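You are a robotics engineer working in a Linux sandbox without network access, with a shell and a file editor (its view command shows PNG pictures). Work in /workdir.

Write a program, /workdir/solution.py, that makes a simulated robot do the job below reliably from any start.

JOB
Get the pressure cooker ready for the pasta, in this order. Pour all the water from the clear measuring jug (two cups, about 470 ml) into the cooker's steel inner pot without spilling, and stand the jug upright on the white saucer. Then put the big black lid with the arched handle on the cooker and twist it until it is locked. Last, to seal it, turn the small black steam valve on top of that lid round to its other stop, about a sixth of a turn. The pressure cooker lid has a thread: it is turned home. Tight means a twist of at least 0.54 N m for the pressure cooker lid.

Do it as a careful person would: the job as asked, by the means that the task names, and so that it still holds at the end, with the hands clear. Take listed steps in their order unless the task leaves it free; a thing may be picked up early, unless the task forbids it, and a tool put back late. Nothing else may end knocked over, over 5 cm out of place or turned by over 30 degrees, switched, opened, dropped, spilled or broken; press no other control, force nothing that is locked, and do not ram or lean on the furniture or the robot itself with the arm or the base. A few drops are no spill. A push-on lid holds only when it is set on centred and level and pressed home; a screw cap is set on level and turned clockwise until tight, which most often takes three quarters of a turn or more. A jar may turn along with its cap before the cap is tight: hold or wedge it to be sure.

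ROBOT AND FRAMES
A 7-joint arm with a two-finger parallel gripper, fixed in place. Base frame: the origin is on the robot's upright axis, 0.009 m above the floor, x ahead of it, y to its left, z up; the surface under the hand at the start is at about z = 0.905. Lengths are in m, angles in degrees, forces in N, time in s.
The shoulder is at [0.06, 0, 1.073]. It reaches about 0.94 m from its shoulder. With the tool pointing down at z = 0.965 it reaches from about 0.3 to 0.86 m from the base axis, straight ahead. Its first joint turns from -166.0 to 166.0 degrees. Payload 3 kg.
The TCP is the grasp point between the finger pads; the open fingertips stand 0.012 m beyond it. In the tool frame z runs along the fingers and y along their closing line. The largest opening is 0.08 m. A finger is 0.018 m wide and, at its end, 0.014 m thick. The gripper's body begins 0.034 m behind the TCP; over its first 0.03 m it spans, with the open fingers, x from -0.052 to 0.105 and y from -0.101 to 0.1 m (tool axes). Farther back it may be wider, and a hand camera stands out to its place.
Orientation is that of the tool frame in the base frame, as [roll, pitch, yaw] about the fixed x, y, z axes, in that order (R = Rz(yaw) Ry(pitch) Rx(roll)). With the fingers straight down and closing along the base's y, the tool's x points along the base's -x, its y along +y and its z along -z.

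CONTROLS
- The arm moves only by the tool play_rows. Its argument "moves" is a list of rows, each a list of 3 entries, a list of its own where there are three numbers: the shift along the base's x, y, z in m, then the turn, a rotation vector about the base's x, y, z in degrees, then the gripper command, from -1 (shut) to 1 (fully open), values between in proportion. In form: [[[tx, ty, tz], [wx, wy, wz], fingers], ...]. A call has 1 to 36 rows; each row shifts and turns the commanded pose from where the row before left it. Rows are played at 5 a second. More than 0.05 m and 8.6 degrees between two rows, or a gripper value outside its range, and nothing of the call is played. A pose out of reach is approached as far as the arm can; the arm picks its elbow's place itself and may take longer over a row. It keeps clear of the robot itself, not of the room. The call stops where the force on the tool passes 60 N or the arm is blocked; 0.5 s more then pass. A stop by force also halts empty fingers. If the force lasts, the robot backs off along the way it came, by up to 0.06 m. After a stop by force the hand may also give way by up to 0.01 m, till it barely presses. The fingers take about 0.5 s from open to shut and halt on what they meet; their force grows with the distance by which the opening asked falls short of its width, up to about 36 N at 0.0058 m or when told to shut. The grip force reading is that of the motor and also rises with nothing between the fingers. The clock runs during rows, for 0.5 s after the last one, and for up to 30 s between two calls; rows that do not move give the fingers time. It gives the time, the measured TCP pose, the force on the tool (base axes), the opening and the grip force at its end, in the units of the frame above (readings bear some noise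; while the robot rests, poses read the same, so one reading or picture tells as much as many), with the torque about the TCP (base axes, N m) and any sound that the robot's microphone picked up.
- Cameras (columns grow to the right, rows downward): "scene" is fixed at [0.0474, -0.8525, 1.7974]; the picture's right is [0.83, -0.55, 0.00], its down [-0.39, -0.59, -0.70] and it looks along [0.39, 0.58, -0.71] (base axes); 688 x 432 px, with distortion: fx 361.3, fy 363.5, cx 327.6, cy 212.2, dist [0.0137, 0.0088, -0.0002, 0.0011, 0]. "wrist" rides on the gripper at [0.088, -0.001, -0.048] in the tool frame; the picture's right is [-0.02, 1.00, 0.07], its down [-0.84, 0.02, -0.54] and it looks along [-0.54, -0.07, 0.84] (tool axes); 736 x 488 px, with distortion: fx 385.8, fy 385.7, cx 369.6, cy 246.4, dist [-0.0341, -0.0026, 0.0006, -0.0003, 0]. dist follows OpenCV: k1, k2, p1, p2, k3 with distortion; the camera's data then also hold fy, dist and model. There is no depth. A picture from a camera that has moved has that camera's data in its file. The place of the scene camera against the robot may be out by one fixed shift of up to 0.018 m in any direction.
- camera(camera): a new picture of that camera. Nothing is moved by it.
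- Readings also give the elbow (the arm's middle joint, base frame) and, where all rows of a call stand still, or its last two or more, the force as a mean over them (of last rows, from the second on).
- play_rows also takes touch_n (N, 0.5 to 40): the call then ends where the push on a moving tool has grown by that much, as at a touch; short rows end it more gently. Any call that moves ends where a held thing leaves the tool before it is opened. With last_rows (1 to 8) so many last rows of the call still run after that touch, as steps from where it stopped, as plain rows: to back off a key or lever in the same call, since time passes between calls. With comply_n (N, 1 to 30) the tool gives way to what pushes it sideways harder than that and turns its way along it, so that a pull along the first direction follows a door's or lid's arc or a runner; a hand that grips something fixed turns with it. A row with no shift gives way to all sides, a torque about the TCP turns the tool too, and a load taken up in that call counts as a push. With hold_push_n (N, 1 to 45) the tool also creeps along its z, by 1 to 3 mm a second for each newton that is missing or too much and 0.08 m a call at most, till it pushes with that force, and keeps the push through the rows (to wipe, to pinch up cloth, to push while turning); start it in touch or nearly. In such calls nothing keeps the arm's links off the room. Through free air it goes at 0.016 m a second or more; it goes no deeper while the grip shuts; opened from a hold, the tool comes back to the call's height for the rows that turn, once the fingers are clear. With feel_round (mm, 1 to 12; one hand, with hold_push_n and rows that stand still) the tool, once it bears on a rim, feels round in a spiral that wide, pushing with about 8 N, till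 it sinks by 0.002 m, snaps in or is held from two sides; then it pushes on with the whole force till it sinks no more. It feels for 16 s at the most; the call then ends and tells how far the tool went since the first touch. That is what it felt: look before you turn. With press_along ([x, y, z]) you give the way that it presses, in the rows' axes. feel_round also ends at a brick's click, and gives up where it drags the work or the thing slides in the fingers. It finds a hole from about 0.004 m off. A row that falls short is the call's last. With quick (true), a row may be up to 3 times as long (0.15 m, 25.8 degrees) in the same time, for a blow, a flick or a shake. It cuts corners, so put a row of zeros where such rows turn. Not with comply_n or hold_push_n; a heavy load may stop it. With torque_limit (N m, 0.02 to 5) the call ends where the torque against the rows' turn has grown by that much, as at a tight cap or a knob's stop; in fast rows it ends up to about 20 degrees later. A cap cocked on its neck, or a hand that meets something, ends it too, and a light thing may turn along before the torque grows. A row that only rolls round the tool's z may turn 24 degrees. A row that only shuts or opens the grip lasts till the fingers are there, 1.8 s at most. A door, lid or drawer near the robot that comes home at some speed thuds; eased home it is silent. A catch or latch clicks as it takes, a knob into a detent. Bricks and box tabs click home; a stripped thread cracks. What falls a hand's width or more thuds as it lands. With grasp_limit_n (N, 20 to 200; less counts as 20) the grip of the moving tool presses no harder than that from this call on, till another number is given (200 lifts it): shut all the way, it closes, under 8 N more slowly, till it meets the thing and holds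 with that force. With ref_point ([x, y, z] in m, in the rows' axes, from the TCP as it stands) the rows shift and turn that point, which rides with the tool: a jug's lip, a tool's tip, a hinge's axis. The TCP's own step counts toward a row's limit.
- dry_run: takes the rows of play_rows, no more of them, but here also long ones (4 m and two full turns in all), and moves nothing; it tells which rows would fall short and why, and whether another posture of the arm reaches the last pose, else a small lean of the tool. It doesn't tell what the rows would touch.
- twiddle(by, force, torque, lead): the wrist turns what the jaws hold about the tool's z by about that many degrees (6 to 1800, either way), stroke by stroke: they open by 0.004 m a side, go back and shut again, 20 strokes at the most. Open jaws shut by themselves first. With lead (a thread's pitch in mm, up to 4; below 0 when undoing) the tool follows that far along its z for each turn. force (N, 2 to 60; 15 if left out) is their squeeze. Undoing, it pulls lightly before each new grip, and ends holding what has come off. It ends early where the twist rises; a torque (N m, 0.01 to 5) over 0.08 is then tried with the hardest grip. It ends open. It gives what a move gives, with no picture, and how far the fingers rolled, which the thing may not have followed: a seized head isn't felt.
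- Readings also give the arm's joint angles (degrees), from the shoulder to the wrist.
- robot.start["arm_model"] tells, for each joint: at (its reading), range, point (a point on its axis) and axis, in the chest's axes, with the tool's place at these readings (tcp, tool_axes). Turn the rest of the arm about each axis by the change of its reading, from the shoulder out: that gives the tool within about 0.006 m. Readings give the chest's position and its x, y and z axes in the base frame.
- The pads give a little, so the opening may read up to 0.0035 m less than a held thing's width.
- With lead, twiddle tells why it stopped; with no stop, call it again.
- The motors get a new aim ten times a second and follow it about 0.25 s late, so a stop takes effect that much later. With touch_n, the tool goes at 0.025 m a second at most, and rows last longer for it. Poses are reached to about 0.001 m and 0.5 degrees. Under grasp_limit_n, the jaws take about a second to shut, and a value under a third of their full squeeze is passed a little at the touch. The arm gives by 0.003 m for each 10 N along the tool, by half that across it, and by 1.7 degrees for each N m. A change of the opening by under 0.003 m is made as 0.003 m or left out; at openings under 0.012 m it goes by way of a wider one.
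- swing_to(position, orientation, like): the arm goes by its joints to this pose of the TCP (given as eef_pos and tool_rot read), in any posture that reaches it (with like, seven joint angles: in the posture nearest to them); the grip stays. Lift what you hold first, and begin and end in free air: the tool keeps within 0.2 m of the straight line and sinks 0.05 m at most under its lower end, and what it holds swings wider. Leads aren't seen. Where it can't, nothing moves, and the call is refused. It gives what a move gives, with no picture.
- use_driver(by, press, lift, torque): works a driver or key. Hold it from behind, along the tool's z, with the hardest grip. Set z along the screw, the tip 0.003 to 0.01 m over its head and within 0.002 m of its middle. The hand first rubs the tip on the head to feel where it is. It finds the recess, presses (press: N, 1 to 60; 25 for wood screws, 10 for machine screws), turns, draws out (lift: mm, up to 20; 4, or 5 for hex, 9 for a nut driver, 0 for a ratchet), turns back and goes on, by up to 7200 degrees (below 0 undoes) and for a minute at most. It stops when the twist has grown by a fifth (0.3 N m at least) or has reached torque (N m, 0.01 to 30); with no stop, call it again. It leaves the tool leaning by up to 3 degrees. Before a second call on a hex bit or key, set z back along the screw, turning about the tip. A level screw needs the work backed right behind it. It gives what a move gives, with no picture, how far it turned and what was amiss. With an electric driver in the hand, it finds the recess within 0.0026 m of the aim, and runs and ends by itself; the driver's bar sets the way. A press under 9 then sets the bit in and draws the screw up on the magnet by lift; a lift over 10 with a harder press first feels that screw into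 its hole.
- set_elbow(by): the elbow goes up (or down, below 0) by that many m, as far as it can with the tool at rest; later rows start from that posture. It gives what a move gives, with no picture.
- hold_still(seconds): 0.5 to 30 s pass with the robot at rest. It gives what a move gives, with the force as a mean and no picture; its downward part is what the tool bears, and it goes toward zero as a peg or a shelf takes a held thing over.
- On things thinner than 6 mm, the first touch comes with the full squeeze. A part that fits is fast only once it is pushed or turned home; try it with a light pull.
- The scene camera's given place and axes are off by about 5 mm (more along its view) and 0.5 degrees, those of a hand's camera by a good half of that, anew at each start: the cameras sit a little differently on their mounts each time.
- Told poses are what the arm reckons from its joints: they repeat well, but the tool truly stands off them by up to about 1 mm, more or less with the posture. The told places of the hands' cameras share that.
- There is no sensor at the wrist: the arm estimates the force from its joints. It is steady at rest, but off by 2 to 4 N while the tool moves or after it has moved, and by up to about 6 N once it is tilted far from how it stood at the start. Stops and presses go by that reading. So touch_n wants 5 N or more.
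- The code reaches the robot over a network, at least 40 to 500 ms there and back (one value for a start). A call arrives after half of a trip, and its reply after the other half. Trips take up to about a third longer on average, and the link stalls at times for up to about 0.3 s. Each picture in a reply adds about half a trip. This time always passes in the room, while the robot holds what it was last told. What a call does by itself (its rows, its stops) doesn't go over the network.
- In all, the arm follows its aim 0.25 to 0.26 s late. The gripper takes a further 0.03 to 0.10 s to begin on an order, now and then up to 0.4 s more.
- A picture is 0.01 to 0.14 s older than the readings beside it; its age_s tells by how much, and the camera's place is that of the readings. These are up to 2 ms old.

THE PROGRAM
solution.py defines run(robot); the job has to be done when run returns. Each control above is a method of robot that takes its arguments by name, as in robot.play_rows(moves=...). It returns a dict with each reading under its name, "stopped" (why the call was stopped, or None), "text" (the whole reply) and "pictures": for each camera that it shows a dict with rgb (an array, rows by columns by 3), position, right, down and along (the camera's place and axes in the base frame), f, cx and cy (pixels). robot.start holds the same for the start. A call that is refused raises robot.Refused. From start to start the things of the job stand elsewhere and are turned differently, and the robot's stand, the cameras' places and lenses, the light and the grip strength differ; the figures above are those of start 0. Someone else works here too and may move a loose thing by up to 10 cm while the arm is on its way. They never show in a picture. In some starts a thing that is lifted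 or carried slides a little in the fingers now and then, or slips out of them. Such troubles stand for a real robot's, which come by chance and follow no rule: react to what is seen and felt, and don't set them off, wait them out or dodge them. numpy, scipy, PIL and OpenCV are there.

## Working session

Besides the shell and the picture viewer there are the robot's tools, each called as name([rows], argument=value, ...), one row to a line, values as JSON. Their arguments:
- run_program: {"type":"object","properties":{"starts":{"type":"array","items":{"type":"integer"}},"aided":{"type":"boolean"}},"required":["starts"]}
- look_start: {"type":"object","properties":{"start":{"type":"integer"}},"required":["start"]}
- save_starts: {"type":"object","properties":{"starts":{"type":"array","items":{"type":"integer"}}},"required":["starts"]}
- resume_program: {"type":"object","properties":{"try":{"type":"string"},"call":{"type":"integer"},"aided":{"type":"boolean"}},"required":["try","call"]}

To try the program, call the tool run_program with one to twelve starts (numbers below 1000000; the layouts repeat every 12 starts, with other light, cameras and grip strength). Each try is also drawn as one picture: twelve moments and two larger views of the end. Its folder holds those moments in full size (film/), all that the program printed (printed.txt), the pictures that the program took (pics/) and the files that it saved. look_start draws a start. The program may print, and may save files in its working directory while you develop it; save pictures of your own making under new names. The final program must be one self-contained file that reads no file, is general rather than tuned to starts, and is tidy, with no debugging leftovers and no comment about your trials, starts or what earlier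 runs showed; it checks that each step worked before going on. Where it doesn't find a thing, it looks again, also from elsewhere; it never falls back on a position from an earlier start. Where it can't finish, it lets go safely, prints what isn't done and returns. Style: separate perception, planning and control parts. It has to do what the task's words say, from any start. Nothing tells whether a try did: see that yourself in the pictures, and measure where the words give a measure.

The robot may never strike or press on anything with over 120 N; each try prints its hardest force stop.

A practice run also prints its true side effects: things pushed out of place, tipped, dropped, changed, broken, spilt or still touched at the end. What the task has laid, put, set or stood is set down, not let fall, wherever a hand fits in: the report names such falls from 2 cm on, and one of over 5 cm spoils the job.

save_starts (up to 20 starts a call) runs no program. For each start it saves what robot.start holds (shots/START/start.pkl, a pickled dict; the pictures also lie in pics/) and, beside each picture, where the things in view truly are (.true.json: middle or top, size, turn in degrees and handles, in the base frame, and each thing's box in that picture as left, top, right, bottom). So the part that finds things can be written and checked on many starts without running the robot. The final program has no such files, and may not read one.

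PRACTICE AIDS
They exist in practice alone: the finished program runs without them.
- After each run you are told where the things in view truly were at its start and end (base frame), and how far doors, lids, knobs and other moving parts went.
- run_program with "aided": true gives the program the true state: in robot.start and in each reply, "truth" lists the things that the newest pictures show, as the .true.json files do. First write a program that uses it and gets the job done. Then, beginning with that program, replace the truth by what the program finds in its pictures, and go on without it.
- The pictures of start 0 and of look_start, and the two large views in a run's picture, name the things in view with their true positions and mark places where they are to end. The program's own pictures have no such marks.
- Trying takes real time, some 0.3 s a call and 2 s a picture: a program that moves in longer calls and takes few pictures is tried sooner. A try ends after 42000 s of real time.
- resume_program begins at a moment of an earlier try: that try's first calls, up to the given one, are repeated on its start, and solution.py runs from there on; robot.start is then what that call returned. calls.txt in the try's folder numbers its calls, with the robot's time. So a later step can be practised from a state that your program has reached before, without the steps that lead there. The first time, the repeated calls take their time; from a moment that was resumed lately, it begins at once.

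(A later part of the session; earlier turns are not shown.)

run_program(starts=[12,13,15,16,17,18,19,21,22,23], aided=true)

```text
start 12: the program ran to its end; ended at 166 s after 88 calls; force stops 0; side effects: none; picture: runs/013_start12/film.png
truly, at the start (base frame, m): measuring jug middle [0.216, -0.258, 0.977], turned 92.0 degrees; inner pot middle [0.59, -0.153, 1.06], turned -83.0 degrees; saucer middle [0.157, -0.474, 0.915], turned -128.0 degrees; pressure cooker middle [0.586, -0.153, 1.02], turned -83.0 degrees; steam valve middle [0.736, -0.563, 0.975], turned to 0.0 degrees (shut 0.0, open 60.0); minus key middle [0.468, -0.127, 1.07], slid to -0.0 (shut 0.0, open 0.002); pressure key middle [0.466, -0.133, 1.035], slid to -0.0 (shut 0.0, open 0.002); plus key middle [0.477, -0.206, 1.07], slid to -0.0 (shut 0.0, open 0.002); saute key middle [0.466, -0.167, 1.035], slid to -0.0 (shut 0.0, open 0.002); warm key middle [0.474, -0.2, 1.035], slid to -0.0 (shut 0.0, open 0.002); stop key middle [0.465, -0.147, 1.009], slid to -0.0 (shut 0.0, open 0.002); start key middle [0.469, -0.186, 1.009], slid to -0.0 (shut 0.0, open 0.002)
truly, at the end (base frame, m): measuring jug middle [0.161, -0.454, 0.989], turned 82.0 degrees; saucer middle [0.158, -0.474, 0.915], turned -129.0 degrees; pressure cooker middle [0.586, -0.153, 1.02], turned -84.0 degrees; steam valve middle [0.526, -0.188, 1.196], turned to 60.0 degrees (shut 0.0, open 60.0); pressure cooker lid middle [0.59, -0.153, 1.18], turned 173.0 degrees; plus key middle [0.476, -0.206, 1.07], slid to -0.0 (shut 0.0, open 0.002); minus key middle [0.467, -0.127, 1.07], slid to -0.0 (shut 0.0, open 0.002); warm key middle [0.474, -0.2, 1.035], slid to -0.0 (shut 0.0, open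 0.002); saute key middle [0.466, -0.167, 1.035], slid to -0.0 (shut 0.0, open 0.002); pressure key middle [0.466, -0.133, 1.035], slid to -0.0 (shut 0.0, open 0.002); start key middle [0.469, -0.186, 1.009], slid to -0.0 (shut 0.0, open 0.002); stop key middle [0.465, -0.147, 1.009], slid to -0.0 (shut 0.0, open 0.002); kettle lid middle [0.841, 0.101, 1.119], turned to -0.0 degrees (shut 0.0, open 82.0)
truly, parts that move: steam valve turns from 0 (shut) to 60 (open) degrees: 0 at the start, 0 to 60 on the way, 60 at the end; minus key slides from 0 (shut) to 2 (open) mm: -0 at the start, -0 to -0 on the way, -0 at the end; pressure key slides from 0 (shut) to 2 (open) mm: -0 at the start, -0 to -0 on the way, -0 at the end; plus key slides from 0 (shut) to 2 (open) mm: -0 at the start, -0 to -0 on the way, -0 at the end; saute key slides from 0 (shut) to 2 (open) mm: -0 at the start, -0 to -0 on the way, -0 at the end; warm key slides from 0 (shut) to 2 (open) mm: -0 at the start, -0 to -0 on the way, -0 at the end; stop key slides from 0 (shut) to 2 (open) mm: -0 at the start, -0 to -0 on the way, -0 at the end; start key slides from 0 (shut) to 2 (open) mm: -0 at the start, -0 to -0 on the way, -0 at the end

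start 13: the program ran to its end; ended at 180 s after 89 calls; force stops 0; side effects: none; picture: runs/013_start13/film.png
truly, at the start (base frame, m): measuring jug middle [0.376, -0.061, 0.982], turned 86.0 degrees; inner pot middle [0.486, 0.288, 1.065], turned -39.0 degrees; saucer middle [0.433, -0.239, 0.92], turned -170.0 degrees; pressure cooker middle [0.483, 0.285, 1.025], turned -39.0 degrees; steam valve middle [0.878, 0.098, 0.98], turned to 0.0 degrees (shut 0.0, open 60.0); plus key middle [0.442, 0.171, 1.075], slid to -0.0 (shut 0.0, open 0.002); minus key middle [0.381, 0.221, 1.075], slid to -0.0 (shut 0.0, open 0.002); saute key middle [0.407, 0.191, 1.04], slid to -0.0 (shut 0.0, open 0.002); warm key middle [0.436, 0.173, 1.04], slid to -0.0 (shut 0.0, open 0.002); pressure key middle [0.384, 0.215, 1.04], slid to -0.0 (shut 0.0, open 0.002); start key middle [0.424, 0.18, 1.014], slid to -0.0 (shut 0.0, open 0.002); stop key middle [0.393, 0.204, 1.014], slid to -0.0 (shut 0.0, open 0.002)
truly, at the end (base frame, m): measuring jug middle [0.421, -0.223, 0.994], turned 127.0 degrees; saucer middle [0.433, -0.241, 0.92], turned -170.0 degrees; pressure cooker middle [0.483, 0.285, 1.025], turned -39.0 degrees; steam valve middle [0.477, 0.216, 1.202], turned to 60.0 degrees (shut 0.0, open 60.0); pressure cooker lid middle [0.486, 0.288, 1.185], turned -132.0 degrees; plus key middle [0.442, 0.171, 1.075], slid to -0.0 (shut 0.0, open 0.002); warm key middle [0.436, 0.173, 1.04], slid to -0.0 (shut 0.0, open 0.002); saute key middle [0.407, 0.191, 1.04], slid to -0.0 (shut 0.0, open 0.002); pressure key middle [0.384, 0.215, 1.04], slid to -0.0 (shut 0.0, open 0.002); start key middle [0.424, 0.18, 1.014], slid to -0.0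 (shut 0.0, open 0.002); stop key middle [0.393, 0.204, 1.014], slid to -0.0 (shut 0.0, open 0.002); kettle lid middle [0.487, 0.645, 1.125], turned to -0.0 degrees (shut 0.0, open 82.0)
truly, parts that move: steam valve turns from 0 (shut) to 60 (open) degrees: 0 at the start, 0 to 60 on the way, 60 at the end; plus key slides from 0 (shut) to 2 (open) mm: -0 at the start, -0 to -0 on the way, -0 at the end; minus key slides from 0 (shut) to 2 (open) mm: -0 at the start, -0 to -0 on the way, -0 at the end; saute key slides from 0 (shut) to 2 (open) mm: -0 at the start, -0 to -0 on the way, -0 at the end; warm key slides from 0 (shut) to 2 (open) mm: -0 at the start, -0 to -0 on the way, -0 at the end; pressure key slides from 0 (shut) to 2 (open) mm: -0 at the start, -0 to -0 on the way, -0 at the end; start key slides from 0 (shut) to 2 (open) mm: -0 at the start, -0 to -0 on the way, -0 at the end; stop key slides from 0 (shut) to 2 (open) mm: -0 at the start, -0 to -0 on the way, -0 at the end

start 15: the program ran to its end; ended at 158 s after 88 calls; force stops 0; side effects: none; picture: runs/013_start15/film.png
truly, at the start (base frame, m): measuring jug middle [0.357, -0.176, 0.984], turned -21.0 degrees; inner pot middle [0.504, 0.168, 1.066], turned -47.0 degrees; saucer middle [0.347, -0.347, 0.921], turned -92.0 degrees; pressure cooker middle [0.501, 0.166, 1.026], turned -47.0 degrees; steam valve middle [0.866, -0.075, 0.981], turned to 0.0 degrees (shut 0.0, open 60.0); plus key middle [0.445, 0.059, 1.076], slid to -0.0 (shut 0.0, open 0.002); minus key middle [0.391, 0.117, 1.076], slid to -0.0 (shut 0.0, open 0.002); warm key middle [0.439, 0.062, 1.042], slid to -0.0 (shut 0.0, open 0.002); saute key middle [0.413, 0.083, 1.042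], slid to -0.0 (shut 0.0, open 0.002); pressure key middle [0.394, 0.111, 1.042], slid to -0.0 (shut 0.0, open 0.002); start key middle [0.428, 0.07, 1.016], slid to -0.0 (shut 0.0, open 0.002)
truly, at the end (base frame, m): measuring jug middle [0.34, -0.328, 0.995], turned 110.0 degrees; saucer middle [0.347, -0.347, 0.921], turned -92.0 degrees; pressure cooker middle [0.501, 0.166, 1.026], turned -47.0 degrees; steam valve middle [0.476, 0.102, 1.203], turned to 60.0 degrees (shut 0.0, open 60.0); pressure cooker lid middle [0.504, 0.169, 1.187], turned -149.0 degrees; plus key middle [0.445, 0.059, 1.076], slid to -0.0 (shut 0.0, open 0.002); warm key middle [0.439, 0.062, 1.042], slid to -0.0 (shut 0.0, open 0.002); saute key middle [0.413, 0.084, 1.042], slid to -0.0 (shut 0.0, open 0.002); pressure key middle [0.394, 0.111, 1.042], slid to -0.0 (shut 0.0, open 0.002); start key middle [0.427, 0.071, 1.016], slid to -0.0 (shut 0.0, open 0.002); stop key middle [0.401, 0.099, 1.016], slid to -0.0 (shut 0.0, open 0.002); kettle lid middle [0.557, 0.521, 1.126], turned to -0.0 degrees (shut 0.0, open 82.0)
truly, parts that move: steam valve turns from 0 (shut) to 60 (open) degrees: 0 at the start, 0 to 60 on the way, 60 at the end; plus key slides from 0 (shut) to 2 (open) mm: -0 at the start, -0 to -0 on the way, -0 at the end; minus key slides from 0 (shut) to 2 (open) mm: -0 at the start, -0 to -0 on the way, -0 at the end; warm key slides from 0 (shut) to 2 (open) mm: -0 at the start, -0 to -0 on the way, -0 at the end; saute key slides from 0 (shut) to 2 (open) mm: -0 at the start, -0 to -0 on the way, -0 at the end; pressure key slides from 0 (shut) to 2 (open) mm: -0 at the start, -0 to -0 on the way, -0 at the end; start key slides from 0 (shut) to 2 (open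) mm: -0 at the start, -0 to -0 on the way, -0 at the end; stop key slides from 0 (shut) to 2 (open) mm: -0 at the start, -0 to -0 on the way, -0 at the end

start 16: the program ran to its end; ended at 173 s after 88 calls; force stops 0; side effects: none; picture: runs/013_start16/film.png
truly, at the start (base frame, m): measuring jug middle [0.405, -0.111, 0.992], turned -41.0 degrees; inner pot middle [0.507, 0.203, 1.075], turned -40.0 degrees; saucer middle [0.433, -0.302, 0.93], turned -88.0 degrees; pressure cooker middle [0.504, 0.2, 1.035], turned -40.0 degrees; steam valve middle [0.894, 0.002, 0.99], turned to 0.0 degrees (shut 0.0, open 60.0); minus key middle [0.4, 0.138, 1.085], slid to -0.0 (shut 0.0, open 0.002); plus key middle [0.46, 0.087, 1.085], slid to -0.0 (shut 0.0, open 0.002); pressure key middle [0.403, 0.133, 1.05], slid to -0.0 (shut 0.0, open 0.002); saute key middle [0.426, 0.108, 1.05], slid to -0.0 (shut 0.0, open 0.002); warm key middle [0.454, 0.09, 1.05], slid to -0.0 (shut 0.0, open 0.002); stop key middle [0.412, 0.122, 1.024], slid to -0.0 (shut 0.0, open 0.002)
truly, at the end (base frame, m): measuring jug middle [0.423, -0.284, 1.004], turned 122.0 degrees; saucer middle [0.434, -0.301, 0.93], turned -88.0 degrees; pressure cooker middle [0.504, 0.2, 1.035], turned -41.0 degrees; steam valve middle [0.48, 0.135, 1.212], turned to 60.0 degrees (shut 0.0, open 60.0); pressure cooker lid middle [0.507, 0.203, 1.195], turned -147.0 degrees; plus key middle [0.46, 0.087, 1.085], slid to -0.0 (shut 0.0, open 0.002); minus key middle [0.4, 0.139, 1.085], slid to -0.0 (shut 0.0, open 0.002); saute key middle [0.425, 0.108, 1.05], slid to -0.0 (shut 0.0, open 0.002); warm key middle [0.454, 0.09, 1.05], slid to -0.0 (shut 0.0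, open 0.002); pressure key middle [0.403, 0.133, 1.05], slid to -0.0 (shut 0.0, open 0.002); start key middle [0.441, 0.097, 1.024], slid to -0.0 (shut 0.0, open 0.002); stop key middle [0.412, 0.122, 1.024], slid to -0.0 (shut 0.0, open 0.002); kettle lid middle [0.518, 0.559, 1.134], turned to -0.0 degrees (shut 0.0, open 82.0)
truly, parts that move: steam valve turns from 0 (shut) to 60 (open) degrees: 0 at the start, 0 to 60 on the way, 60 at the end; minus key slides from 0 (shut) to 2 (open) mm: -0 at the start, -0 to -0 on the way, -0 at the end; plus key slides from 0 (shut) to 2 (open) mm: -0 at the start, -0 to -0 on the way, -0 at the end; pressure key slides from 0 (shut) to 2 (open) mm: -0 at the start, -0 to -0 on the way, -0 at the end; saute key slides from 0 (shut) to 2 (open) mm: -0 at the start, -0 to -0 on the way, -0 at the end; warm key slides from 0 (shut) to 2 (open) mm: -0 at the start, -0 to -0 on the way, -0 at the end; stop key slides from 0 (shut) to 2 (open) mm: -0 at the start, -0 to -0 on the way, -0 at the end; start key slides from 0 (shut) to 2 (open) mm: -0 at the start, -0 to -0 on the way, -0 at the end

start 17: the program ran to its end; ended at 174 s after 90 calls; force stops 0; side effects: none; picture: runs/013_start17/film.png
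truly, at the start (base frame, m): measuring jug middle [0.31, -0.22, 0.981], turned -170.0 degrees; inner pot middle [0.515, 0.109, 1.064], turned -44.0 degrees; saucer middle [0.387, -0.414, 0.919], turned -89.0 degrees; pressure cooker middle [0.512, 0.106, 1.024], turned -44.0 degrees; steam valve middle [0.889, -0.114, 0.979], turned to 0.0 degrees (shut 0.0, open 60.0); minus key middle [0.404, 0.051, 1.074], slid to -0.0 (shut 0.0, open 0.002); plus key middle [0.462, -0.004, 1.074], slid to -0.0 (shut 0.0, open 0.002); pressure key middle [0.408, 0.045, 1.039], slid to -0.0 (shut 0.0, open 0.002); saute key middle [0.429, 0.019, 1.039], slid to -0.0 (shut 0.0, open 0.002); warm key middle [0.456, -0.001, 1.039], slid to -0.0 (shut 0.0, open 0.002); stop key middle [0.415, 0.033, 1.013], slid to -0.0 (shut 0.0, open 0.002); start key middle [0.444, 0.006, 1.013], slid to -0.0 (shut 0.0, open 0.002)
truly, at the end (base frame, m): measuring jug middle [0.381, -0.394, 0.993], turned 108.0 degrees; saucer middle [0.387, -0.414, 0.919], turned -89.0 degrees; pressure cooker middle [0.512, 0.106, 1.024], turned -44.0 degrees; steam valve middle [0.481, 0.044, 1.201], turned to 60.0 degrees (shut 0.0, open 60.0); pressure cooker lid middle [0.515, 0.109, 1.184], turned -153.0 degrees; plus key middle [0.462, -0.004, 1.074], slid to -0.0 (shut 0.0, open 0.002); saute key middle [0.429, 0.018, 1.039], slid to -0.0 (shut 0.0, open 0.002); warm key middle [0.456, -0.001, 1.039], slid to -0.0 (shut 0.0, open 0.002); pressure key middle [0.408, 0.045, 1.039], slid to -0.0 (shut 0.0, open 0.002); start key middle [0.444, 0.006, 1.013], slid to -0.0 (shut 0.0, open 0.002); stop key middle [0.416, 0.033, 1.013], slid to -0.0 (shut 0.0, open 0.002); kettle lid middle [0.547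, 0.464, 1.124], turned to -0.0 degrees (shut 0.0, open 82.0)
truly, parts that move: steam valve turns from 0 (shut) to 60 (open) degrees: 0 at the start, 0 to 60 on the way, 60 at the end; minus key slides from 0 (shut) to 2 (open) mm: -0 at the start, -0 to -0 on the way, -0 at the end; plus key slides from 0 (shut) to 2 (open) mm: -0 at the start, -0 to -0 on the way, -0 at the end; pressure key slides from 0 (shut) to 2 (open) mm: -0 at the start, -0 to -0 on the way, -0 at the end; saute key slides from 0 (shut) to 2 (open) mm: -0 at the start, -0 to -0 on the way, -0 at the end; warm key slides from 0 (shut) to 2 (open) mm: -0 at the start, -0 to -0 on the way, -0 at the end; stop key slides from 0 (shut) to 2 (open) mm: -0 at the start, -0 to -0 on the way, -0 at the end; start key slides from 0 (shut) to 2 (open) mm: -0 at the start, -0 to -0 on the way, -0 at the end

start 18: the program ran to its end; ended at 198 s after 90 calls; force stops 0; side effects: measuring jug tipped; measuring jug was dropped, not set down; picture: runs/013_start18/film.png
truly, at the start (base frame, m): measuring jug middle [0.428, -0.131, 0.983], turned 159.0 degrees; inner pot middle [0.522, 0.154, 1.065], turned -48.0 degrees; saucer middle [0.388, -0.312, 0.92], turned 96.0 degrees; pressure cooker middle [0.519, 0.152, 1.025], turned -48.0 degrees; steam valve middle [0.88, -0.094, 0.98], turned to 0.0 degrees (shut 0.0, open 60.0); plus key middle [0.461, 0.045, 1.075], slid to -0.0 (shut 0.0, open 0.002); open pasta box front flap middle [0.506, -0.375, 1.117], turned to 125.0 degrees (shut 0.0, open 185.0); warm key middle [0.456, 0.049, 1.041], slid to -0.0 (shut 0.0, open 0.002); open pasta box back flap middle [0.567, -0.408, 1.117], turned to 115.0 degrees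 (shut 0.0, open 185.0); minus key middle [0.408, 0.104, 1.075], slid to -0.0 (shut 0.0, open 0.002); saute key middle [0.43, 0.07, 1.041], slid to -0.0 (shut 0.0, open 0.002); pressure key middle [0.411, 0.098, 1.041], slid to -0.0 (shut 0.0, open 0.002); start key middle [0.444, 0.057, 1.015], slid to -0.0 (shut 0.0, open 0.002)
truly, at the end (base frame, m): measuring jug middle [0.44, -0.329, 0.999], turned 57.0 degrees; saucer middle [0.388, -0.31, 0.92], turned 98.0 degrees; pressure cooker middle [0.519, 0.152, 1.025], turned -48.0 degrees; steam valve middle [0.49, 0.089, 1.202], turned to 60.0 degrees (shut 0.0, open 60.0); pressure cooker lid middle [0.522, 0.154, 1.186], turned -152.0 degrees; plus key middle [0.461, 0.045, 1.075], slid to -0.0 (shut 0.0, open 0.002); minus key middle [0.408, 0.104, 1.075], slid to -0.0 (shut 0.0, open 0.002); warm key middle [0.456, 0.049, 1.041], slid to -0.0 (shut 0.0, open 0.002); saute key middle [0.43, 0.07, 1.041], slid to -0.0 (shut 0.0, open 0.002); pressure key middle [0.411, 0.098, 1.041], slid to -0.0 (shut 0.0, open 0.002); start key middle [0.444, 0.057, 1.015], slid to -0.0 (shut 0.0, open 0.002); stop key middle [0.418, 0.086, 1.015], slid to -0.0 (shut 0.0, open 0.002); kettle lid middle [0.578, 0.507, 1.125], turned to -0.0 degrees (shut 0.0, open 82.0)
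truly, parts that move: steam valve turns from 0 (shut) to 60 (open) degrees: 0 at the start, 0 to 60 on the way, 60 at the end; plus key slides from 0 (shut) to 2 (open) mm: -0 at the start, -0 to -0 on the way, -0 at the end; open pasta box front flap turns from 0 (shut) to 185 (open) degrees: 125 at the start, 125 to 125 on the way, 125 at the end; warm key slides from 0 (shut) to 2 (open) mm: -0 at the start, -0 to -0 on the way, -0 at the end; open pasta box back flap turns from 0 (shut) to 185 (open) degrees: 115 at the start, 115 to 115 on the way, 115 at the end; minus key slides from 0 (shut) to 2 (open) mm: -0 at the start, -0 to -0 on the way, -0 at the end; saute key slides from 0 (shut) to 2 (open) mm: -0 at the start, -0 to -0 on the way, -0 at the end; pressure key slides from 0 (shut) to 2 (open) mm: -0 at the start, -0 to -0 on the way, -0 at the end

start 19: the program ran to its end; ended at 155 s after 88 calls; force stops 0; side effects: none; picture: runs/013_start19/film.png
truly, at the start (base frame, m): measuring jug middle [0.451, -0.15, 0.99], turned -5.0 degrees; inner pot middle [0.518, 0.167, 1.073], turned -46.0 degrees; saucer middle [0.366, -0.332, 0.927], turned -176.0 degrees; pressure cooker middle [0.515, 0.164, 1.033], turned -46.0 degrees; steam valve middle [0.881, -0.074, 0.988], turned to 0.0 degrees (shut 0.0, open 60.0); plus key middle [0.459, 0.057, 1.082], slid to -0.0 (shut 0.0, open 0.002); minus key middle [0.405, 0.114, 1.082], slid to -0.0 (shut 0.0, open 0.002); saute key middle [0.428, 0.081, 1.048], slid to -0.0 (shut 0.0, open 0.002); warm key middle [0.454, 0.06, 1.048], slid to -0.0 (shut 0.0, open 0.002); pressure key middle [0.408, 0.108, 1.048], slid to -0.0 (shut 0.0, open 0.002); start key middle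 [0.442, 0.068, 1.022], slid to -0.0 (shut 0.0, open 0.002); stop key middle [0.415, 0.096, 1.022], slid to -0.0 (shut 0.0, open 0.002)
truly, at the end (base frame, m): measuring jug middle [0.359, -0.313, 1.001], turned 113.0 degrees; saucer middle [0.367, -0.333, 0.927], turned -176.0 degrees; pressure cooker middle [0.515, 0.164, 1.033], turned -47.0 degrees; steam valve middle [0.487, 0.101, 1.209], turned to 60.0 degrees (shut 0.0, open 60.0); pressure cooker lid middle [0.518, 0.167, 1.193], turned -151.0 degrees; plus key middle [0.46, 0.057, 1.082], slid to -0.0 (shut 0.0, open 0.002); minus key middle [0.405, 0.114, 1.082], slid to -0.0 (shut 0.0, open 0.002); warm key middle [0.454, 0.06, 1.048], slid to -0.0 (shut 0.0, open 0.002); saute key middle [0.428, 0.081, 1.048], slid to -0.0 (shut 0.0, open 0.002); pressure key middle [0.408, 0.108, 1.048], slid to -0.0 (shut 0.0, open 0.002); start key middle [0.442, 0.068, 1.022], slid to -0.0 (shut 0.0, open 0.002); stop key middle [0.415, 0.096, 1.022], slid to -0.0 (shut 0.0, open 0.002); kettle lid middle [0.567, 0.52, 1.132], turned to -0.0 degrees (shut 0.0, open 82.0)
truly, parts that move: steam valve turns from 0 (shut) to 60 (open) degrees: 0 at the start, 0 to 60 on the way, 60 at the end; plus key slides from 0 (shut) to 2 (open) mm: -0 at the start, -0 to -0 on the way, -0 at the end; minus key slides from 0 (shut) to 2 (open) mm: -0 at the start, -0 to -0 on the way, -0 at the end; saute key slides from 0 (shut) to 2 (open) mm: -0 at the start, -0 to -0 on the way, -0 at the end; warm key slides from 0 (shut) to 2 (open) mm: -0 at the start, -0 to -0 on the way, -0 at the end; pressure key slides from 0 (shut) to 2 (open) mm: -0 at the start, -0 to -0 on the way, -0 at the end; start key slides from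 0 (shut) to 2 (open) mm: -0 at the start, -0 to -0 on the way, -0 at the end; stop key slides from 0 (shut) to 2 (open) mm: -0 at the start, -0 to -0 on the way, -0 at the end

start 21: the program ran to its end; ended at 168 s after 88 calls; force stops 0; side effects: none; picture: runs/013_start21/film.png
truly, at the start (base frame, m): measuring jug middle [0.436, -0.094, 0.989], turned 3.0 degrees; inner pot middle [0.53, 0.191, 1.071], turned -48.0 degrees; saucer middle [0.322, -0.292, 0.926], turned 161.0 degrees; pressure cooker middle [0.527, 0.189, 1.031], turned -48.0 degrees; steam valve middle [0.887, -0.059, 0.986], turned to 0.0 degrees (shut 0.0, open 60.0)
truly, at the end (base frame, m): measuring jug middle [0.314, -0.272, 1.0], turned 112.0 degrees; saucer middle [0.322, -0.292, 0.926], turned 161.0 degrees; pressure cooker middle [0.528, 0.188, 1.031], turned -48.0 degrees; steam valve middle [0.503, 0.123, 1.208], turned to 60.0 degrees (shut 0.0, open 60.0); pressure cooker lid middle [0.531, 0.191, 1.192], turned -149.0 degrees; plus key middle [0.47, 0.082, 1.081], slid to -0.0 (shut 0.0, open 0.002); warm key middle [0.464, 0.085, 1.047], slid to -0.0 (shut 0.0, open 0.002); saute key middle [0.438, 0.107, 1.047], slid to -0.0 (shut 0.0, open 0.002); pressure key middle [0.419, 0.135, 1.047], slid to -0.0 (shut 0.0, open 0.002); start key middle [0.452, 0.093, 1.021], slid to -0.0 (shut 0.0, open 0.002); stop key middle [0.426, 0.122, 1.021], slid to -0.0 (shut 0.0, open 0.002); kettle lid middle [0.588, 0.543, 1.131], turned to -0.0 degrees (shut 0.0, open 82.0)
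truly, parts that move: steam valve turns from 0 (shut) to 60 (open) degrees: 0 at the start, 0 to 60 on the way, 60 at the end; plus key slides from 0 (shut) to 2 (open) mm: -0 at the start, -0 to -0 on the way, -0 at the end; minus key slides from 0 (shut) to 2 (open) mm: -0 at the start, -0 to -0 on the way, -0 at the end; warm key slides from 0 (shut) to 2 (open) mm: -0 at the start, -0 to -0 on the way, -0 at the end; saute key slides from 0 (shut) to 2 (open) mm: -0 at the start, -0 to -0 on the way, -0 at the end; pressure key slides from 0 (shut) to 2 (open) mm: -0 at the start, -0 to -0 on the way, -0 at the end; open pasta box front flap turns from 0 (shut) to 185 (open) degrees: 125 at the start, 125 to 125 on the way, 125 at the end; start key slides from 0 (shut) to 2 (open) mm: -0 at the start, -0 to -0 on the way, -0 at the end

start 22: the program ran to its end; ended at 171 s after 97 calls; force stops 0; side effects: none; picture: runs/013_start22/film.png
truly, at the start (base frame, m): measuring jug middle [0.202, -0.344, 0.997], turned 67.0 degrees; inner pot middle [0.519, -0.2, 1.079], turned -87.0 degrees; saucer middle [0.065, -0.489, 0.934], turned -132.0 degrees; pressure cooker middle [0.516, -0.2, 1.039], turned -87.0 degrees; steam valve middle [0.635, -0.62, 0.994], turned to 0.0 degrees (shut 0.0, open 60.0); minus key middle [0.399, -0.166, 1.089], slid to -0.0 (shut 0.0, open 0.002); plus key middle [0.403, -0.245, 1.089], slid to -0.0 (shut 0.0, open 0.002); pressure key middle [0.398, -0.172, 1.054], slid to -0.0 (shut 0.0, open 0.002); saute key middle [0.395, -0.206, 1.054], slid to -0.0 (shut 0.0, open 0.002); warm key middle [0.401, -0.239, 1.054], slid to -0.0 (shut 0.0, open 0.002); stop key middle [0.395, -0.186, 1.028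], slid to -0.0 (shut 0.0, open 0.002); start key middle [0.397, -0.225, 1.028], slid to -0.0 (shut 0.0, open 0.002)
truly, at the end (base frame, m): measuring jug middle [0.073, -0.47, 1.008], turned 70.0 degrees; saucer middle [0.065, -0.489, 0.934], turned -133.0 degrees; pressure cooker middle [0.516, -0.2, 1.039], turned -87.0 degrees; steam valve middle [0.452, -0.227, 1.216], turned to 60.0 degrees (shut 0.0, open 60.0); pressure cooker lid middle [0.52, -0.2, 1.199], turned 166.0 degrees; plus key middle [0.403, -0.245, 1.089], slid to -0.0 (shut 0.0, open 0.002); saute key middle [0.395, -0.206, 1.054], slid to -0.0 (shut 0.0, open 0.002); warm key middle [0.401, -0.239, 1.054], slid to -0.0 (shut 0.0, open 0.002); pressure key middle [0.398, -0.172, 1.054], slid to -0.0 (shut 0.0, open 0.002); start key middle [0.397, -0.225, 1.028], slid to -0.0 (shut 0.0, open 0.002); stop key middle [0.396, -0.186, 1.028], slid to -0.0 (shut 0.0, open 0.002); kettle lid middle [0.789, 0.034, 1.139], turned to -0.0 degrees (shut 0.0, open 82.0)
truly, parts that move: steam valve turns from 0 (shut) to 60 (open) degrees: 0 at the start, 0 to 60 on the way, 60 at the end; minus key slides from 0 (shut) to 2 (open) mm: -0 at the start, -0 to -0 on the way, -0 at the end; plus key slides from 0 (shut) to 2 (open) mm: -0 at the start, -0 to -0 on the way, -0 at the end; pressure key slides from 0 (shut) to 2 (open) mm: -0 at the start, -0 to -0 on the way, -0 at the end; saute key slides from 0 (shut) to 2 (open) mm: -0 at the start, -0 to -0 on the way, -0 at the end; warm key slides from 0 (shut) to 2 (open) mm: -0 at the start, -0 to -0 on the way, -0 at the end; stop key slides from 0 (shut) to 2 (open) mm: -0 at the start, -0 to -0 on the way, -0 at the end; start key slides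 from 0 (shut) to 2 (open) mm: -0 at the start, -0 to -0 on the way, -0 at the end

start 23: the program ran to its end; ended at 212 s after 104 calls; force stops 0; side effects: measuring jug tipped; spilled 476 ml or g; something was spilt; picture: runs/013_start23/film.png
truly, at the start (base frame, m): measuring jug middle [0.18, -0.374, 0.984], turned 152.0 degrees; inner pot middle [0.534, -0.246, 1.067], turned -88.0 degrees; saucer middle [0.077, -0.532, 0.922], turned -133.0 degrees; pressure cooker middle [0.53, -0.246, 1.027], turned -88.0 degrees; steam valve middle [0.647, -0.667, 0.982], turned to 0.0 degrees (shut 0.0, open 60.0)
truly, at the end (base frame, m): measuring jug middle [0.266, -0.299, 0.956], turned -101.0 degrees; saucer middle [0.077, -0.532, 0.922], turned -133.0 degrees; pressure cooker middle [0.531, -0.246, 1.027], turned -104.0 degrees; steam valve middle [0.462, -0.248, 1.203], turned to 60.0 degrees (shut 0.0, open 60.0); pressure cooker lid middle [0.535, -0.247, 1.187], turned 146.0 degrees; plus key middle [0.41, -0.257, 1.077], slid to -0.0 (shut 0.0, open 0.002); warm key middle [0.41, -0.25, 1.042], slid to -0.0 (shut 0.0, open 0.002); kettle lid middle [0.805, -0.014, 1.126], turned to -0.0 degrees (shut 0.0, open 82.0)
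truly, parts that move: steam valve turns from 0 (shut) to 60 (open) degrees: 0 at the start, 0 to 60 on the way, 60 at the end; plus key slides from 0 (shut) to 2 (open) mm: -0 at the start, -0 to -0 on the way, -0 at the end; minus key slides from 0 (shut) to 2 (open) mm: -0 at the start, -0 to -0 on the way, -0 at the end; saute key slides from 0 (shut) to 2 (open) mm: -0 at the start, -0 to -0 on the way, -0 at the end; warm key slides from 0 (shut) to 2 (open) mm: -0 at the start, -0 to -0 on the way, -0 at the end; pressure key slides from 0 (shut) to 2 (open) mm: -0 at the start, -0 to -0 on the way, -0 at the end; start key slides from 0 (shut) to 2 (open) mm: -0 at the start, -0 to -0 on the way, -0 at the end; stop key slides from 0 (shut) to 2 (open) mm: -0 at the start, -0 to -0 on the way, -0 at the end
```

```bash
cd /workdir && dev/last 10 330 | grep -v "changed by as much\|torque grew\|^40\|^wait\|^sau\|^lifted\|^set" | sed -E 's/ F \[.*\] M [-0-9.]+//'
```

```text
== /workdir/runs/013_start12
mid -23.737867369133284 pot -16.10233115951873
shut 36.5 in hand [75. -0. 36.] tilt 0 lean -4 0.0109 59.8 [ -64.  -58.   12.  171.   13.   70. -154.]
high 44.0 in hand [75. -0. 36.] tilt 20 lean -24 0.0109 59.7 [ -68.  -30.    2.  109.   11.  123. -154.]
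over 52.0 in hand [75. -0. 36.] tilt 20 lean -24 0.0109 59.9 [-39.   0.  35.  84.  24.  94. -85.]
poured 71.0 in hand [75. -1. 36.] tilt 105 lean -109 0.0109 60.3 [ -61.   15.   27.  101.   92.  120. -107.]
low 86.4 in hand [74. -0. 37.] tilt 0 lean -4 0.0109 60.6 [ -75.  -24.    0.  144.    2.   64. -157.]
placed [ 0.0001 -0.0008  0.01  ] 0
  ! 113.3 {'stopped in row 4': 'the arm was blocked (forearm on something outside); the commanded pose is now the measured'}
shut 114.7 in hand [28. -1. 59.] tilt 0 lean -23 0.0316 59.6 [-38.  68.  16.  25. -27.  68.  34.]
lift 120.5 in hand [27. -0. 59.] tilt 1 lean -22 0.0316 59.6 [-38.  32.   9.  50. -16.  80.  31.]
over 124.9 in hand [27. -0. 60.] tilt 0 lean -22 0.0316 59.9 [-28. -12.  15. 110. -14.  66.  53.]
[0.    0.    0.044] 0
twist -36.10069816927066 [-0.52, -0.76, 0.01]
valve 78.08608267604617 60.0 [-0.7, 0.2, 0.7]
== /workdir/runs/013_start13
mid 29.78804161673347 pot 34.060908816807846
shut 37.5 in hand [70.  0. 45.] tilt 0 lean 4 0.0109 55.1 [ 38. -45. -34. 160. -30.  64. -59.]
high 45.5 in hand [70.  0. 46.] tilt 20 lean -16 0.0109 54.8 [ 44. -50. -32. 116. -10. 102. -68.]
over 53.7 in hand [70.  0. 46.] tilt 20 lean -16 0.0109 55.1 [ 81.  -7. -28.  89.  12.  94. -80.]
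poured 73.4 in hand [70.  0. 46.] tilt 105 lean -101 0.0109 54.8 [  66.   12.  -60.  105.   97.  133. -108.]
low 89.9 in hand [70. -0. 46.] tilt 1 lean 4 0.0109 55.0 [  37.  -64.  -52.  150.  -50.   82. -113.]
placed [0.0006 0.0012 0.011 ] 0
shut 120.4 in hand [16.  0. 41.] tilt 0 lean -22 0.0324 54.6 [ 38.  50. -39.  69.  22.  50.  22.]
lift 126.7 in hand [16. -0. 40.] tilt 1 lean -22 0.0324 55.0 [ 53.  24. -52.  72.  10.  73.  24.]
over 131.6 in hand [15.  1. 42.] tilt 1 lean -22 0.0324 54.6 [ 81. -21. -34. 114. -31.  74.  64.]
[0.    0.    0.044] 0
twist -36.39703278564295 [-0.26, 0.04, -0.23]
  ! 173.8 {'heard': 'click'}
valve 90.17285677729967 60.0 [-2.5, 7.0, -1.6]
== /workdir/runs/013_start15
mid 22.109505307251062 pot 20.72555886556054
shut 29.2 in hand [70. -0. 46.] tilt 0 lean 4 0.0109 49.1 [-48. -18.  18. 144.   6.  58. -13.]
high 36.7 in hand [69. -0. 48.] tilt 21 lean -16 0.0109 48.7 [-46. -41.   8. 122.  10.  83. -17.]
over 46.6 in hand [68.  1. 48.] tilt 21 lean -16 0.0109 48.9 [  2. -15.  30.  95.  23.  97. -87.]
poured 65.0 in hand [70.  1. 49.] tilt 107 lean -101 0.0109 49.3 [  -5.    0.    0.  112.   88.  126. -109.]
low 80.2 in hand [68. -0. 48.] tilt 0 lean 6 0.0109 49.0 [ -30.  -37.  -14.  154.  -13.   58. -145.]
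placed [ 0.0002 -0.0007  0.01  ] 1
shut 106.7 in hand [18.  1. 40.] tilt 0 lean -22 0.0323 48.8 [-11.  40.  16.  77. -27.  47.  41.]
lift 112.4 in hand [17.  1. 40.] tilt 0 lean -22 0.0323 48.2 [-16.  13.  21.  78. -16.  71.  33.]
over 116.7 in hand [18.  0. 45.] tilt 1 lean -22 0.0319 47.4 [ -9. -28.  28. 122.  -2.  67.  43.]
[0.    0.001 0.043] 0
twist -36.50314171068709 [0.17, -0.76, 0.23]
valve 78.18590986278332 60.0 [-1.5, 0.9, -0.9]
== /workdir/runs/013_start16
mid 19.142119328860915 pot 24.424637256026084
shut 31.4 in hand [70.  0. 46.] tilt 0 lean 4 0.011 65.4 [-22. -16.   0. 141.   1.  58.  18.]
high 39.4 in hand [70. -1. 45.] tilt 20 lean -16 0.011 64.9 [-24. -37.   5. 118.  -3.  83.  21.]
over 50.9 in hand [70. -1. 46.] tilt 20 lean -16 0.011 65.0 [ 28. -10.  12.  91.  18.  96. -82.]
poured 70.1 in hand [69. -1. 46.] tilt 105 lean -101 0.011 65.0 [  15.    2.  -16.  109.   89.  126. -108.]
low 85.7 in hand [69. -1. 47.] tilt 0 lean 4 0.011 65.1 [  -4.  -34.  -27.  148.  -19.   60. -140.]
placed [ 0.0001 -0.0008  0.01  ] 0
shut 114.7 in hand [16.  0. 40.] tilt 0 lean -22 0.0325 65.0 [  7.  43.  -1.  68. -11.  49.  31.]
lift 120.7 in hand [17. -0. 40.] tilt 0 lean -22 0.0325 64.6 [  8.  18.  -1.  70. -10.  73.  27.]
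over 125.3 in hand [16.  0. 40.] tilt 0 lean -22 0.0325 64.6 [ 16. -22.  12. 118. -12.  68.  50.]
[ 0.001 -0.001  0.044] 0
twist -36.39947639032525 [-0.26, 1.36, 0.02]
valve 77.7587662664912 60.0 [-0.6, 3.7, 0.5]
== /workdir/runs/013_start17
mid 1.4793545466794744 pot 13.471917595280257
shut 31.0 in hand [70. -1. 45.] tilt 0 lean 4 0.0111 45.6 [-71. -48.  17. 167.  18.  60. 102.]
high 38.4 in hand [69.  0. 47.] tilt 20 lean -16 0.0111 46.1 [-93. -42.  32. 111.   6. 110. 103.]
over 54.4 in hand [70. -1. 48.] tilt 21 lean -16 0.0111 46.1 [  0. -15.  26.  97.  22.  96. -86.]
poured 73.1 in hand [69.  0. 46.] tilt 106 lean -101 0.0111 45.6 [  -6.   -1.   -6.  114.   87.  127. -110.]
low 88.6 in hand [68.  1. 48.] tilt 0 lean 6 0.0111 46.1 [ -33.  -21.  -13.  142.   -9.   54. -149.]
placed [0.0005 0.     0.011 ] 0
shut 116.3 in hand [16. -1. 42.] tilt 0 lean -22 0.0324 45.4 [ -9.  43.  10.  71. -19.  47.  31.]
lift 123.0 in hand [16. -1. 41.] tilt 1 lean -22 0.0324 45.4 [-10.  16.  11.  74. -13.  70.  25.]
over 127.6 in hand [16. -0. 41.] tilt 0 lean -22 0.0324 45.1 [ -7. -28.  21. 124.  -6.  67.  46.]
[0.    0.    0.044] 0
twist -36.20034908304123 [-0.11, 0.33, 0.12]
  ! 168.5 {'heard': 'click'}
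valve 90.28521904420649 60.0 [1.4, 9.7, -0.2]
== /workdir/runs/013_start18
mid 2.895374745848703 pot 18.43494882292201
shut 40.8 in hand [70. -0. 46.] tilt 0 lean 4 0.011 33.5 [  12.  -49.  -32.  164.  -29.   59. -156.]
high 49.5 in hand [56. -0. 64.] tilt 36 lean -16 0.011 33.0 [  25.  -24.  -32.   98.   -9.  118. -165.]
over 57.9 in hand [56. -1. 64.] tilt 36 lean -16 0.011 32.6 [ 39. -10.  -2.  94.  16.  94. -80.]
poured 78.5 in hand [56. -0. 64.] tilt 120 lean -101 0.011 33.6 [  26.    2.  -32.  110.   88.  127. -110.]
  ! 85.9 {'stopped in row 5': 'the held thing left the tool; the commanded pose is now the measured one'}
  ! 93.8 {'out of reach, approa': "row 5 (row 5: the arm would meet the robot's body; short by 0.011 m and 0.0 degrees)"}
low 93.8 in hand [-62.   4.  36.] tilt 38 lean 79 0.0 25.9 [ -16.  -56.  -16.  174. -117.   46.  -62.]
placed [ 0.0406 -0.0366 -0.025 ] 76
shut 136.7 in hand [17. -1. 41.] tilt 0 lean -22 0.0327 32.6 [ 6. 42. -9. 73. -5. 46. 30.]
lift 143.4 in hand [17. -1. 41.] tilt 1 lean -22 0.0327 32.5 [  9.  16. -10.  74.  -7.  71.  28.]
over 148.4 in hand [17. -1. 40.] tilt 0 lean -22 0.0327 33.3 [ 22. -22.   2. 120. -17.  68.  55.]
[0.    0.    0.043] 0
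twist -37.50331622615204 [0.22, -0.45, 0.37]
valve 74.45876626649124 60.0 [-0.7, 0.8, -0.9]
== /workdir/runs/013_start19
mid 8.090555308691236 pot 20.033313115703198
shut 28.4 in hand [70.  0. 45.] tilt 0 lean 4 0.011 32.3 [-25.  -5.   7. 130.  -0.  59. -14.]
high 35.5 in hand [64. -0. 53.] tilt 27 lean -16 0.011 33.2 [-27. -27.   3. 112.   7.  80. -19.]
over 44.7 in hand [62.  0. 55.] tilt 28 lean -16 0.011 33.1 [ 13. -11.  21.  92.  20.  96. -84.]
poured 63.1 in hand [62.  0. 55.] tilt 113 lean -101 0.011 33.3 [   2.    2.   -7.  109.   89.  126. -108.]
low 77.8 in hand [62. -1. 55.] tilt 0 lean 12 0.011 32.5 [ -22.  -41.  -18.  157.  -22.   54. -137.]
placed [0.0002 0.0007 0.011 ] 0
shut 103.8 in hand [15.  1. 41.] tilt 0 lean -22 0.0349 33.0 [ -4.  42.   8.  72. -19.  48.  36.]
lift 109.4 in hand [16. -0. 41.] tilt 0 lean -22 0.0326 32.4 [ -5.  16.   9.  72. -14.  72.  31.]
over 113.8 in hand [15. -0. 41.] tilt 0 lean -22 0.0326 33.2 [  1. -24.  20. 119.  -8.  68.  48.]
[0.    0.    0.044] 0
twist -37.5013962832503 [-0.03, 0.52, -0.25]
valve 75.44225660103154 60.0 [-1.4, 1.5, 0.7]
== /workdir/runs/013_start21
mid 11.15043079643611 pot 22.115987838046518
shut 31.2 in hand [70. -0. 44.] tilt 0 lean 4 0.011 52.1 [-34. -11.  22. 136.   4.  58. -17.]
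high 39.0 in hand [69.  0. 45.] tilt 20 lean -16 0.011 51.4 [-33. -33.  12. 116.  13.  83. -26.]
over 48.8 in hand [69.  0. 46.] tilt 20 lean -16 0.011 51.8 [  7.  -8.  28.  88.  20.  97. -84.]
poured 68.0 in hand [69. -0. 45.] tilt 105 lean -101 0.011 52.0 [  -5.    5.    4.  106.   89.  125. -108.]
low 83.6 in hand [69.  0. 46.] tilt 0 lean 4 0.011 52.0 [ -25.  -50.  -15.  160.  -15.   66. -141.]
placed [-0.0001  0.0005  0.011 ] 0
shut 112.9 in hand [17.  0. 40.] tilt 0 lean -22 0.0323 51.3 [-11.  46.  21.  67. -32.  53.  44.]
lift 119.0 in hand [17. -0. 41.] tilt 0 lean -22 0.0323 51.2 [-15.  19.  24.  70. -21.  75.  36.]
over 123.6 in hand [17. -0. 40.] tilt 0 lean -22 0.0323 50.9 [-12. -23.  33. 116.  -3.  67.  44.]
[0.001 0.    0.043] 0
twist -35.9001745330138 [-0.42, 0.1, 0.11]
valve 77.98539168262715 60.0 [-1.3, -0.1, 1.1]
== /workdir/runs/013_start22
mid -28.73636248411482 pot -23.54419422369495
shut 33.2 in hand [70. -0. 45.] tilt 0 lean 4 0.0111 57.9 [ -27.  -46.  -29.  160.  -27.   63. -103.]
high 40.3 in hand [70.  0. 46.] tilt 20 lean -16 0.0111 58.5 [ -14.  -34.  -36.  102.   -5.  112. -113.]
over 47.7 in hand [69. -0. 46.] tilt 20 lean -16 0.0111 57.2 [ 10.  -7. -15.  88.  14.  96. -80.]
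poured 66.0 in hand [70.  0. 46.] tilt 105 lean -101 0.0111 57.6 [  -5.    5.  -45.  106.   92.  128. -107.]
low 81.0 in hand [69. -0. 47.] tilt 0 lean 4 0.0111 58.1 [ -30.  -43.  -47.  144.  -36.   68. -126.]
placed [ 0.0008 -0.0007  0.011 ] 0
shut 107.1 in hand [16. -0. 40.] tilt 0 lean -22 0.0324 58.2 [-28.  48. -22.  62.   8.  51.  22.]
  ! 109.6 {'stopped in row 9': 'the held thing left the tool; the commanded pose is now the measured one'}
lift 109.6 in hand [ 42.  15. 136.] tilt 0 lean -22 0.0 41.2 [-24.  33. -24.  74.   5.  55.  22.]
SLIP {'name': 'pressure cooker lid', 'centre': [0.654, -0.534, 0.978], 'size': [0.282, 0.248, 0.108], 'yaw': -155.0, 'tilt': 0, 'foot_top_z': [0.924, 1.032], 'handles': [[0.654, -0.534, 1.024]]}
shut 119.5 in hand [16. -0. 41.] tilt 0 lean -22 0.0321 57.9 [-25.  40. -22.  76.   7.  46.  22.]
lift 125.1 in hand [16. -0. 41.] tilt 1 lean -22 0.0321 58.1 [-18.  15. -26.  75.  -2.  71.  23.]
over 129.2 in hand [16. -0. 40.] tilt 0 lean -22 0.0321 57.7 [ -6. -20. -10. 115. -22.  72.  58.]
[0.    0.    0.044] 0
twist -36.10017456650928 [-0.18, -0.91, 0.03]
valve 77.1 60.0 [1.0, 1.2, -0.7]
== /workdir/runs/013_start23
mid -28.662426844162244 pot -27.428741221677576
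shut 34.8 in hand [70. -1. 47.] tilt 0 lean 4 0.0109 67.2 [-142.  -61.   55.  156.   52.   77.   86.]
  ! 41.3 {'stopped in row 6': 'the held thing left the tool; the commanded pose is now the measured one'}
high 41.3 in hand [ 67.   9. 191.] tilt 4 lean -16 0.0 50.6 [-150.  -59.   53.  124.   28.  100.   97.]
SLIP {'name': 'measuring jug', 'centre': [0.193, -0.361, 0.992], 'size': [0.162, 0.12, 0.145], 'yaw': -35.0, 'tilt': 12, 'foot_top_z': [0.904, 1.079], 'handles': [[0.253, -0.403, 0.99]]}
JUG MOVED [ 0.2713 -0.2683  0.868 ] -99.0 (array([ 0.2703, -0.2793,  0.859 ]), -99.0)
shut 59.0 in hand [72. -0. 21.] tilt 86 lean 4 0.0 51.3 [-126.  -25.   63.  146.   31.   54.   13.]
high 67.2 in hand [114.  -1. 299.] tilt 86 lean -16 0.0 51.1 [-112.  -53.   36.  127.   24.   83.   16.]
over 79.2 in hand [427. 236. 268.] tilt 86 lean -16 0.0 50.8 [-56.  -3.  43.  84.  18.  96. -83.]
poured 99.0 in hand [ 338.  240. -222.] tilt 86 lean -101 0.0 51.3 [ -68.   10.   20.  101.   87.  121. -107.]
  ! 114.6 {'out of reach, approa': 'row 4 (row 4: the arm is stretched; short by 0.009 m and 2.0 degrees)'}
low 114.6 in hand [-255. -130.  417.] tilt 86 lean -16 0.0 50.8 [ -90.   38.  -13.   27.   13.  131. -166.]
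  ! 128.0 {'out of reach, approa': 'row 13 (row 13: the arm is stretched; short by 0.003 m and 0.0 degrees)'}
  ! 130.4 {'out of reach, approa': 'row 1 (row 1: the arm is stretched; short by 0.009 m and 0.0 degrees)'}
placed [ 0.193   0.2536 -0.054 ] 86
  ! 152.4 {'stopped in row 4': 'the arm was blocked (forearm on something outside); the commanded pose is now the measured'}
shut 153.7 in hand [17.  0. 59.] tilt 0 lean -22 0.0317 67.3 [-34.  65. -25.  31.  14.  65.  22.]
lift 159.8 in hand [21.  0. 63.] tilt 4 lean -22 0.0315 65.5 [-35.  35. -14.  45.   0.  81.  22.]
over 164.5 in hand [20.  0. 64.] tilt 1 lean -23 0.0315 65.7 [-15. -14.  -6. 112. -20.  69.  56.]
[ 0.001 -0.001  0.044] 0
twist -52.60000000000002 [-0.58, -0.64, 0.91]
valve 75.50000000000003 60.0 [1.1, -0.6, 0.8]
```

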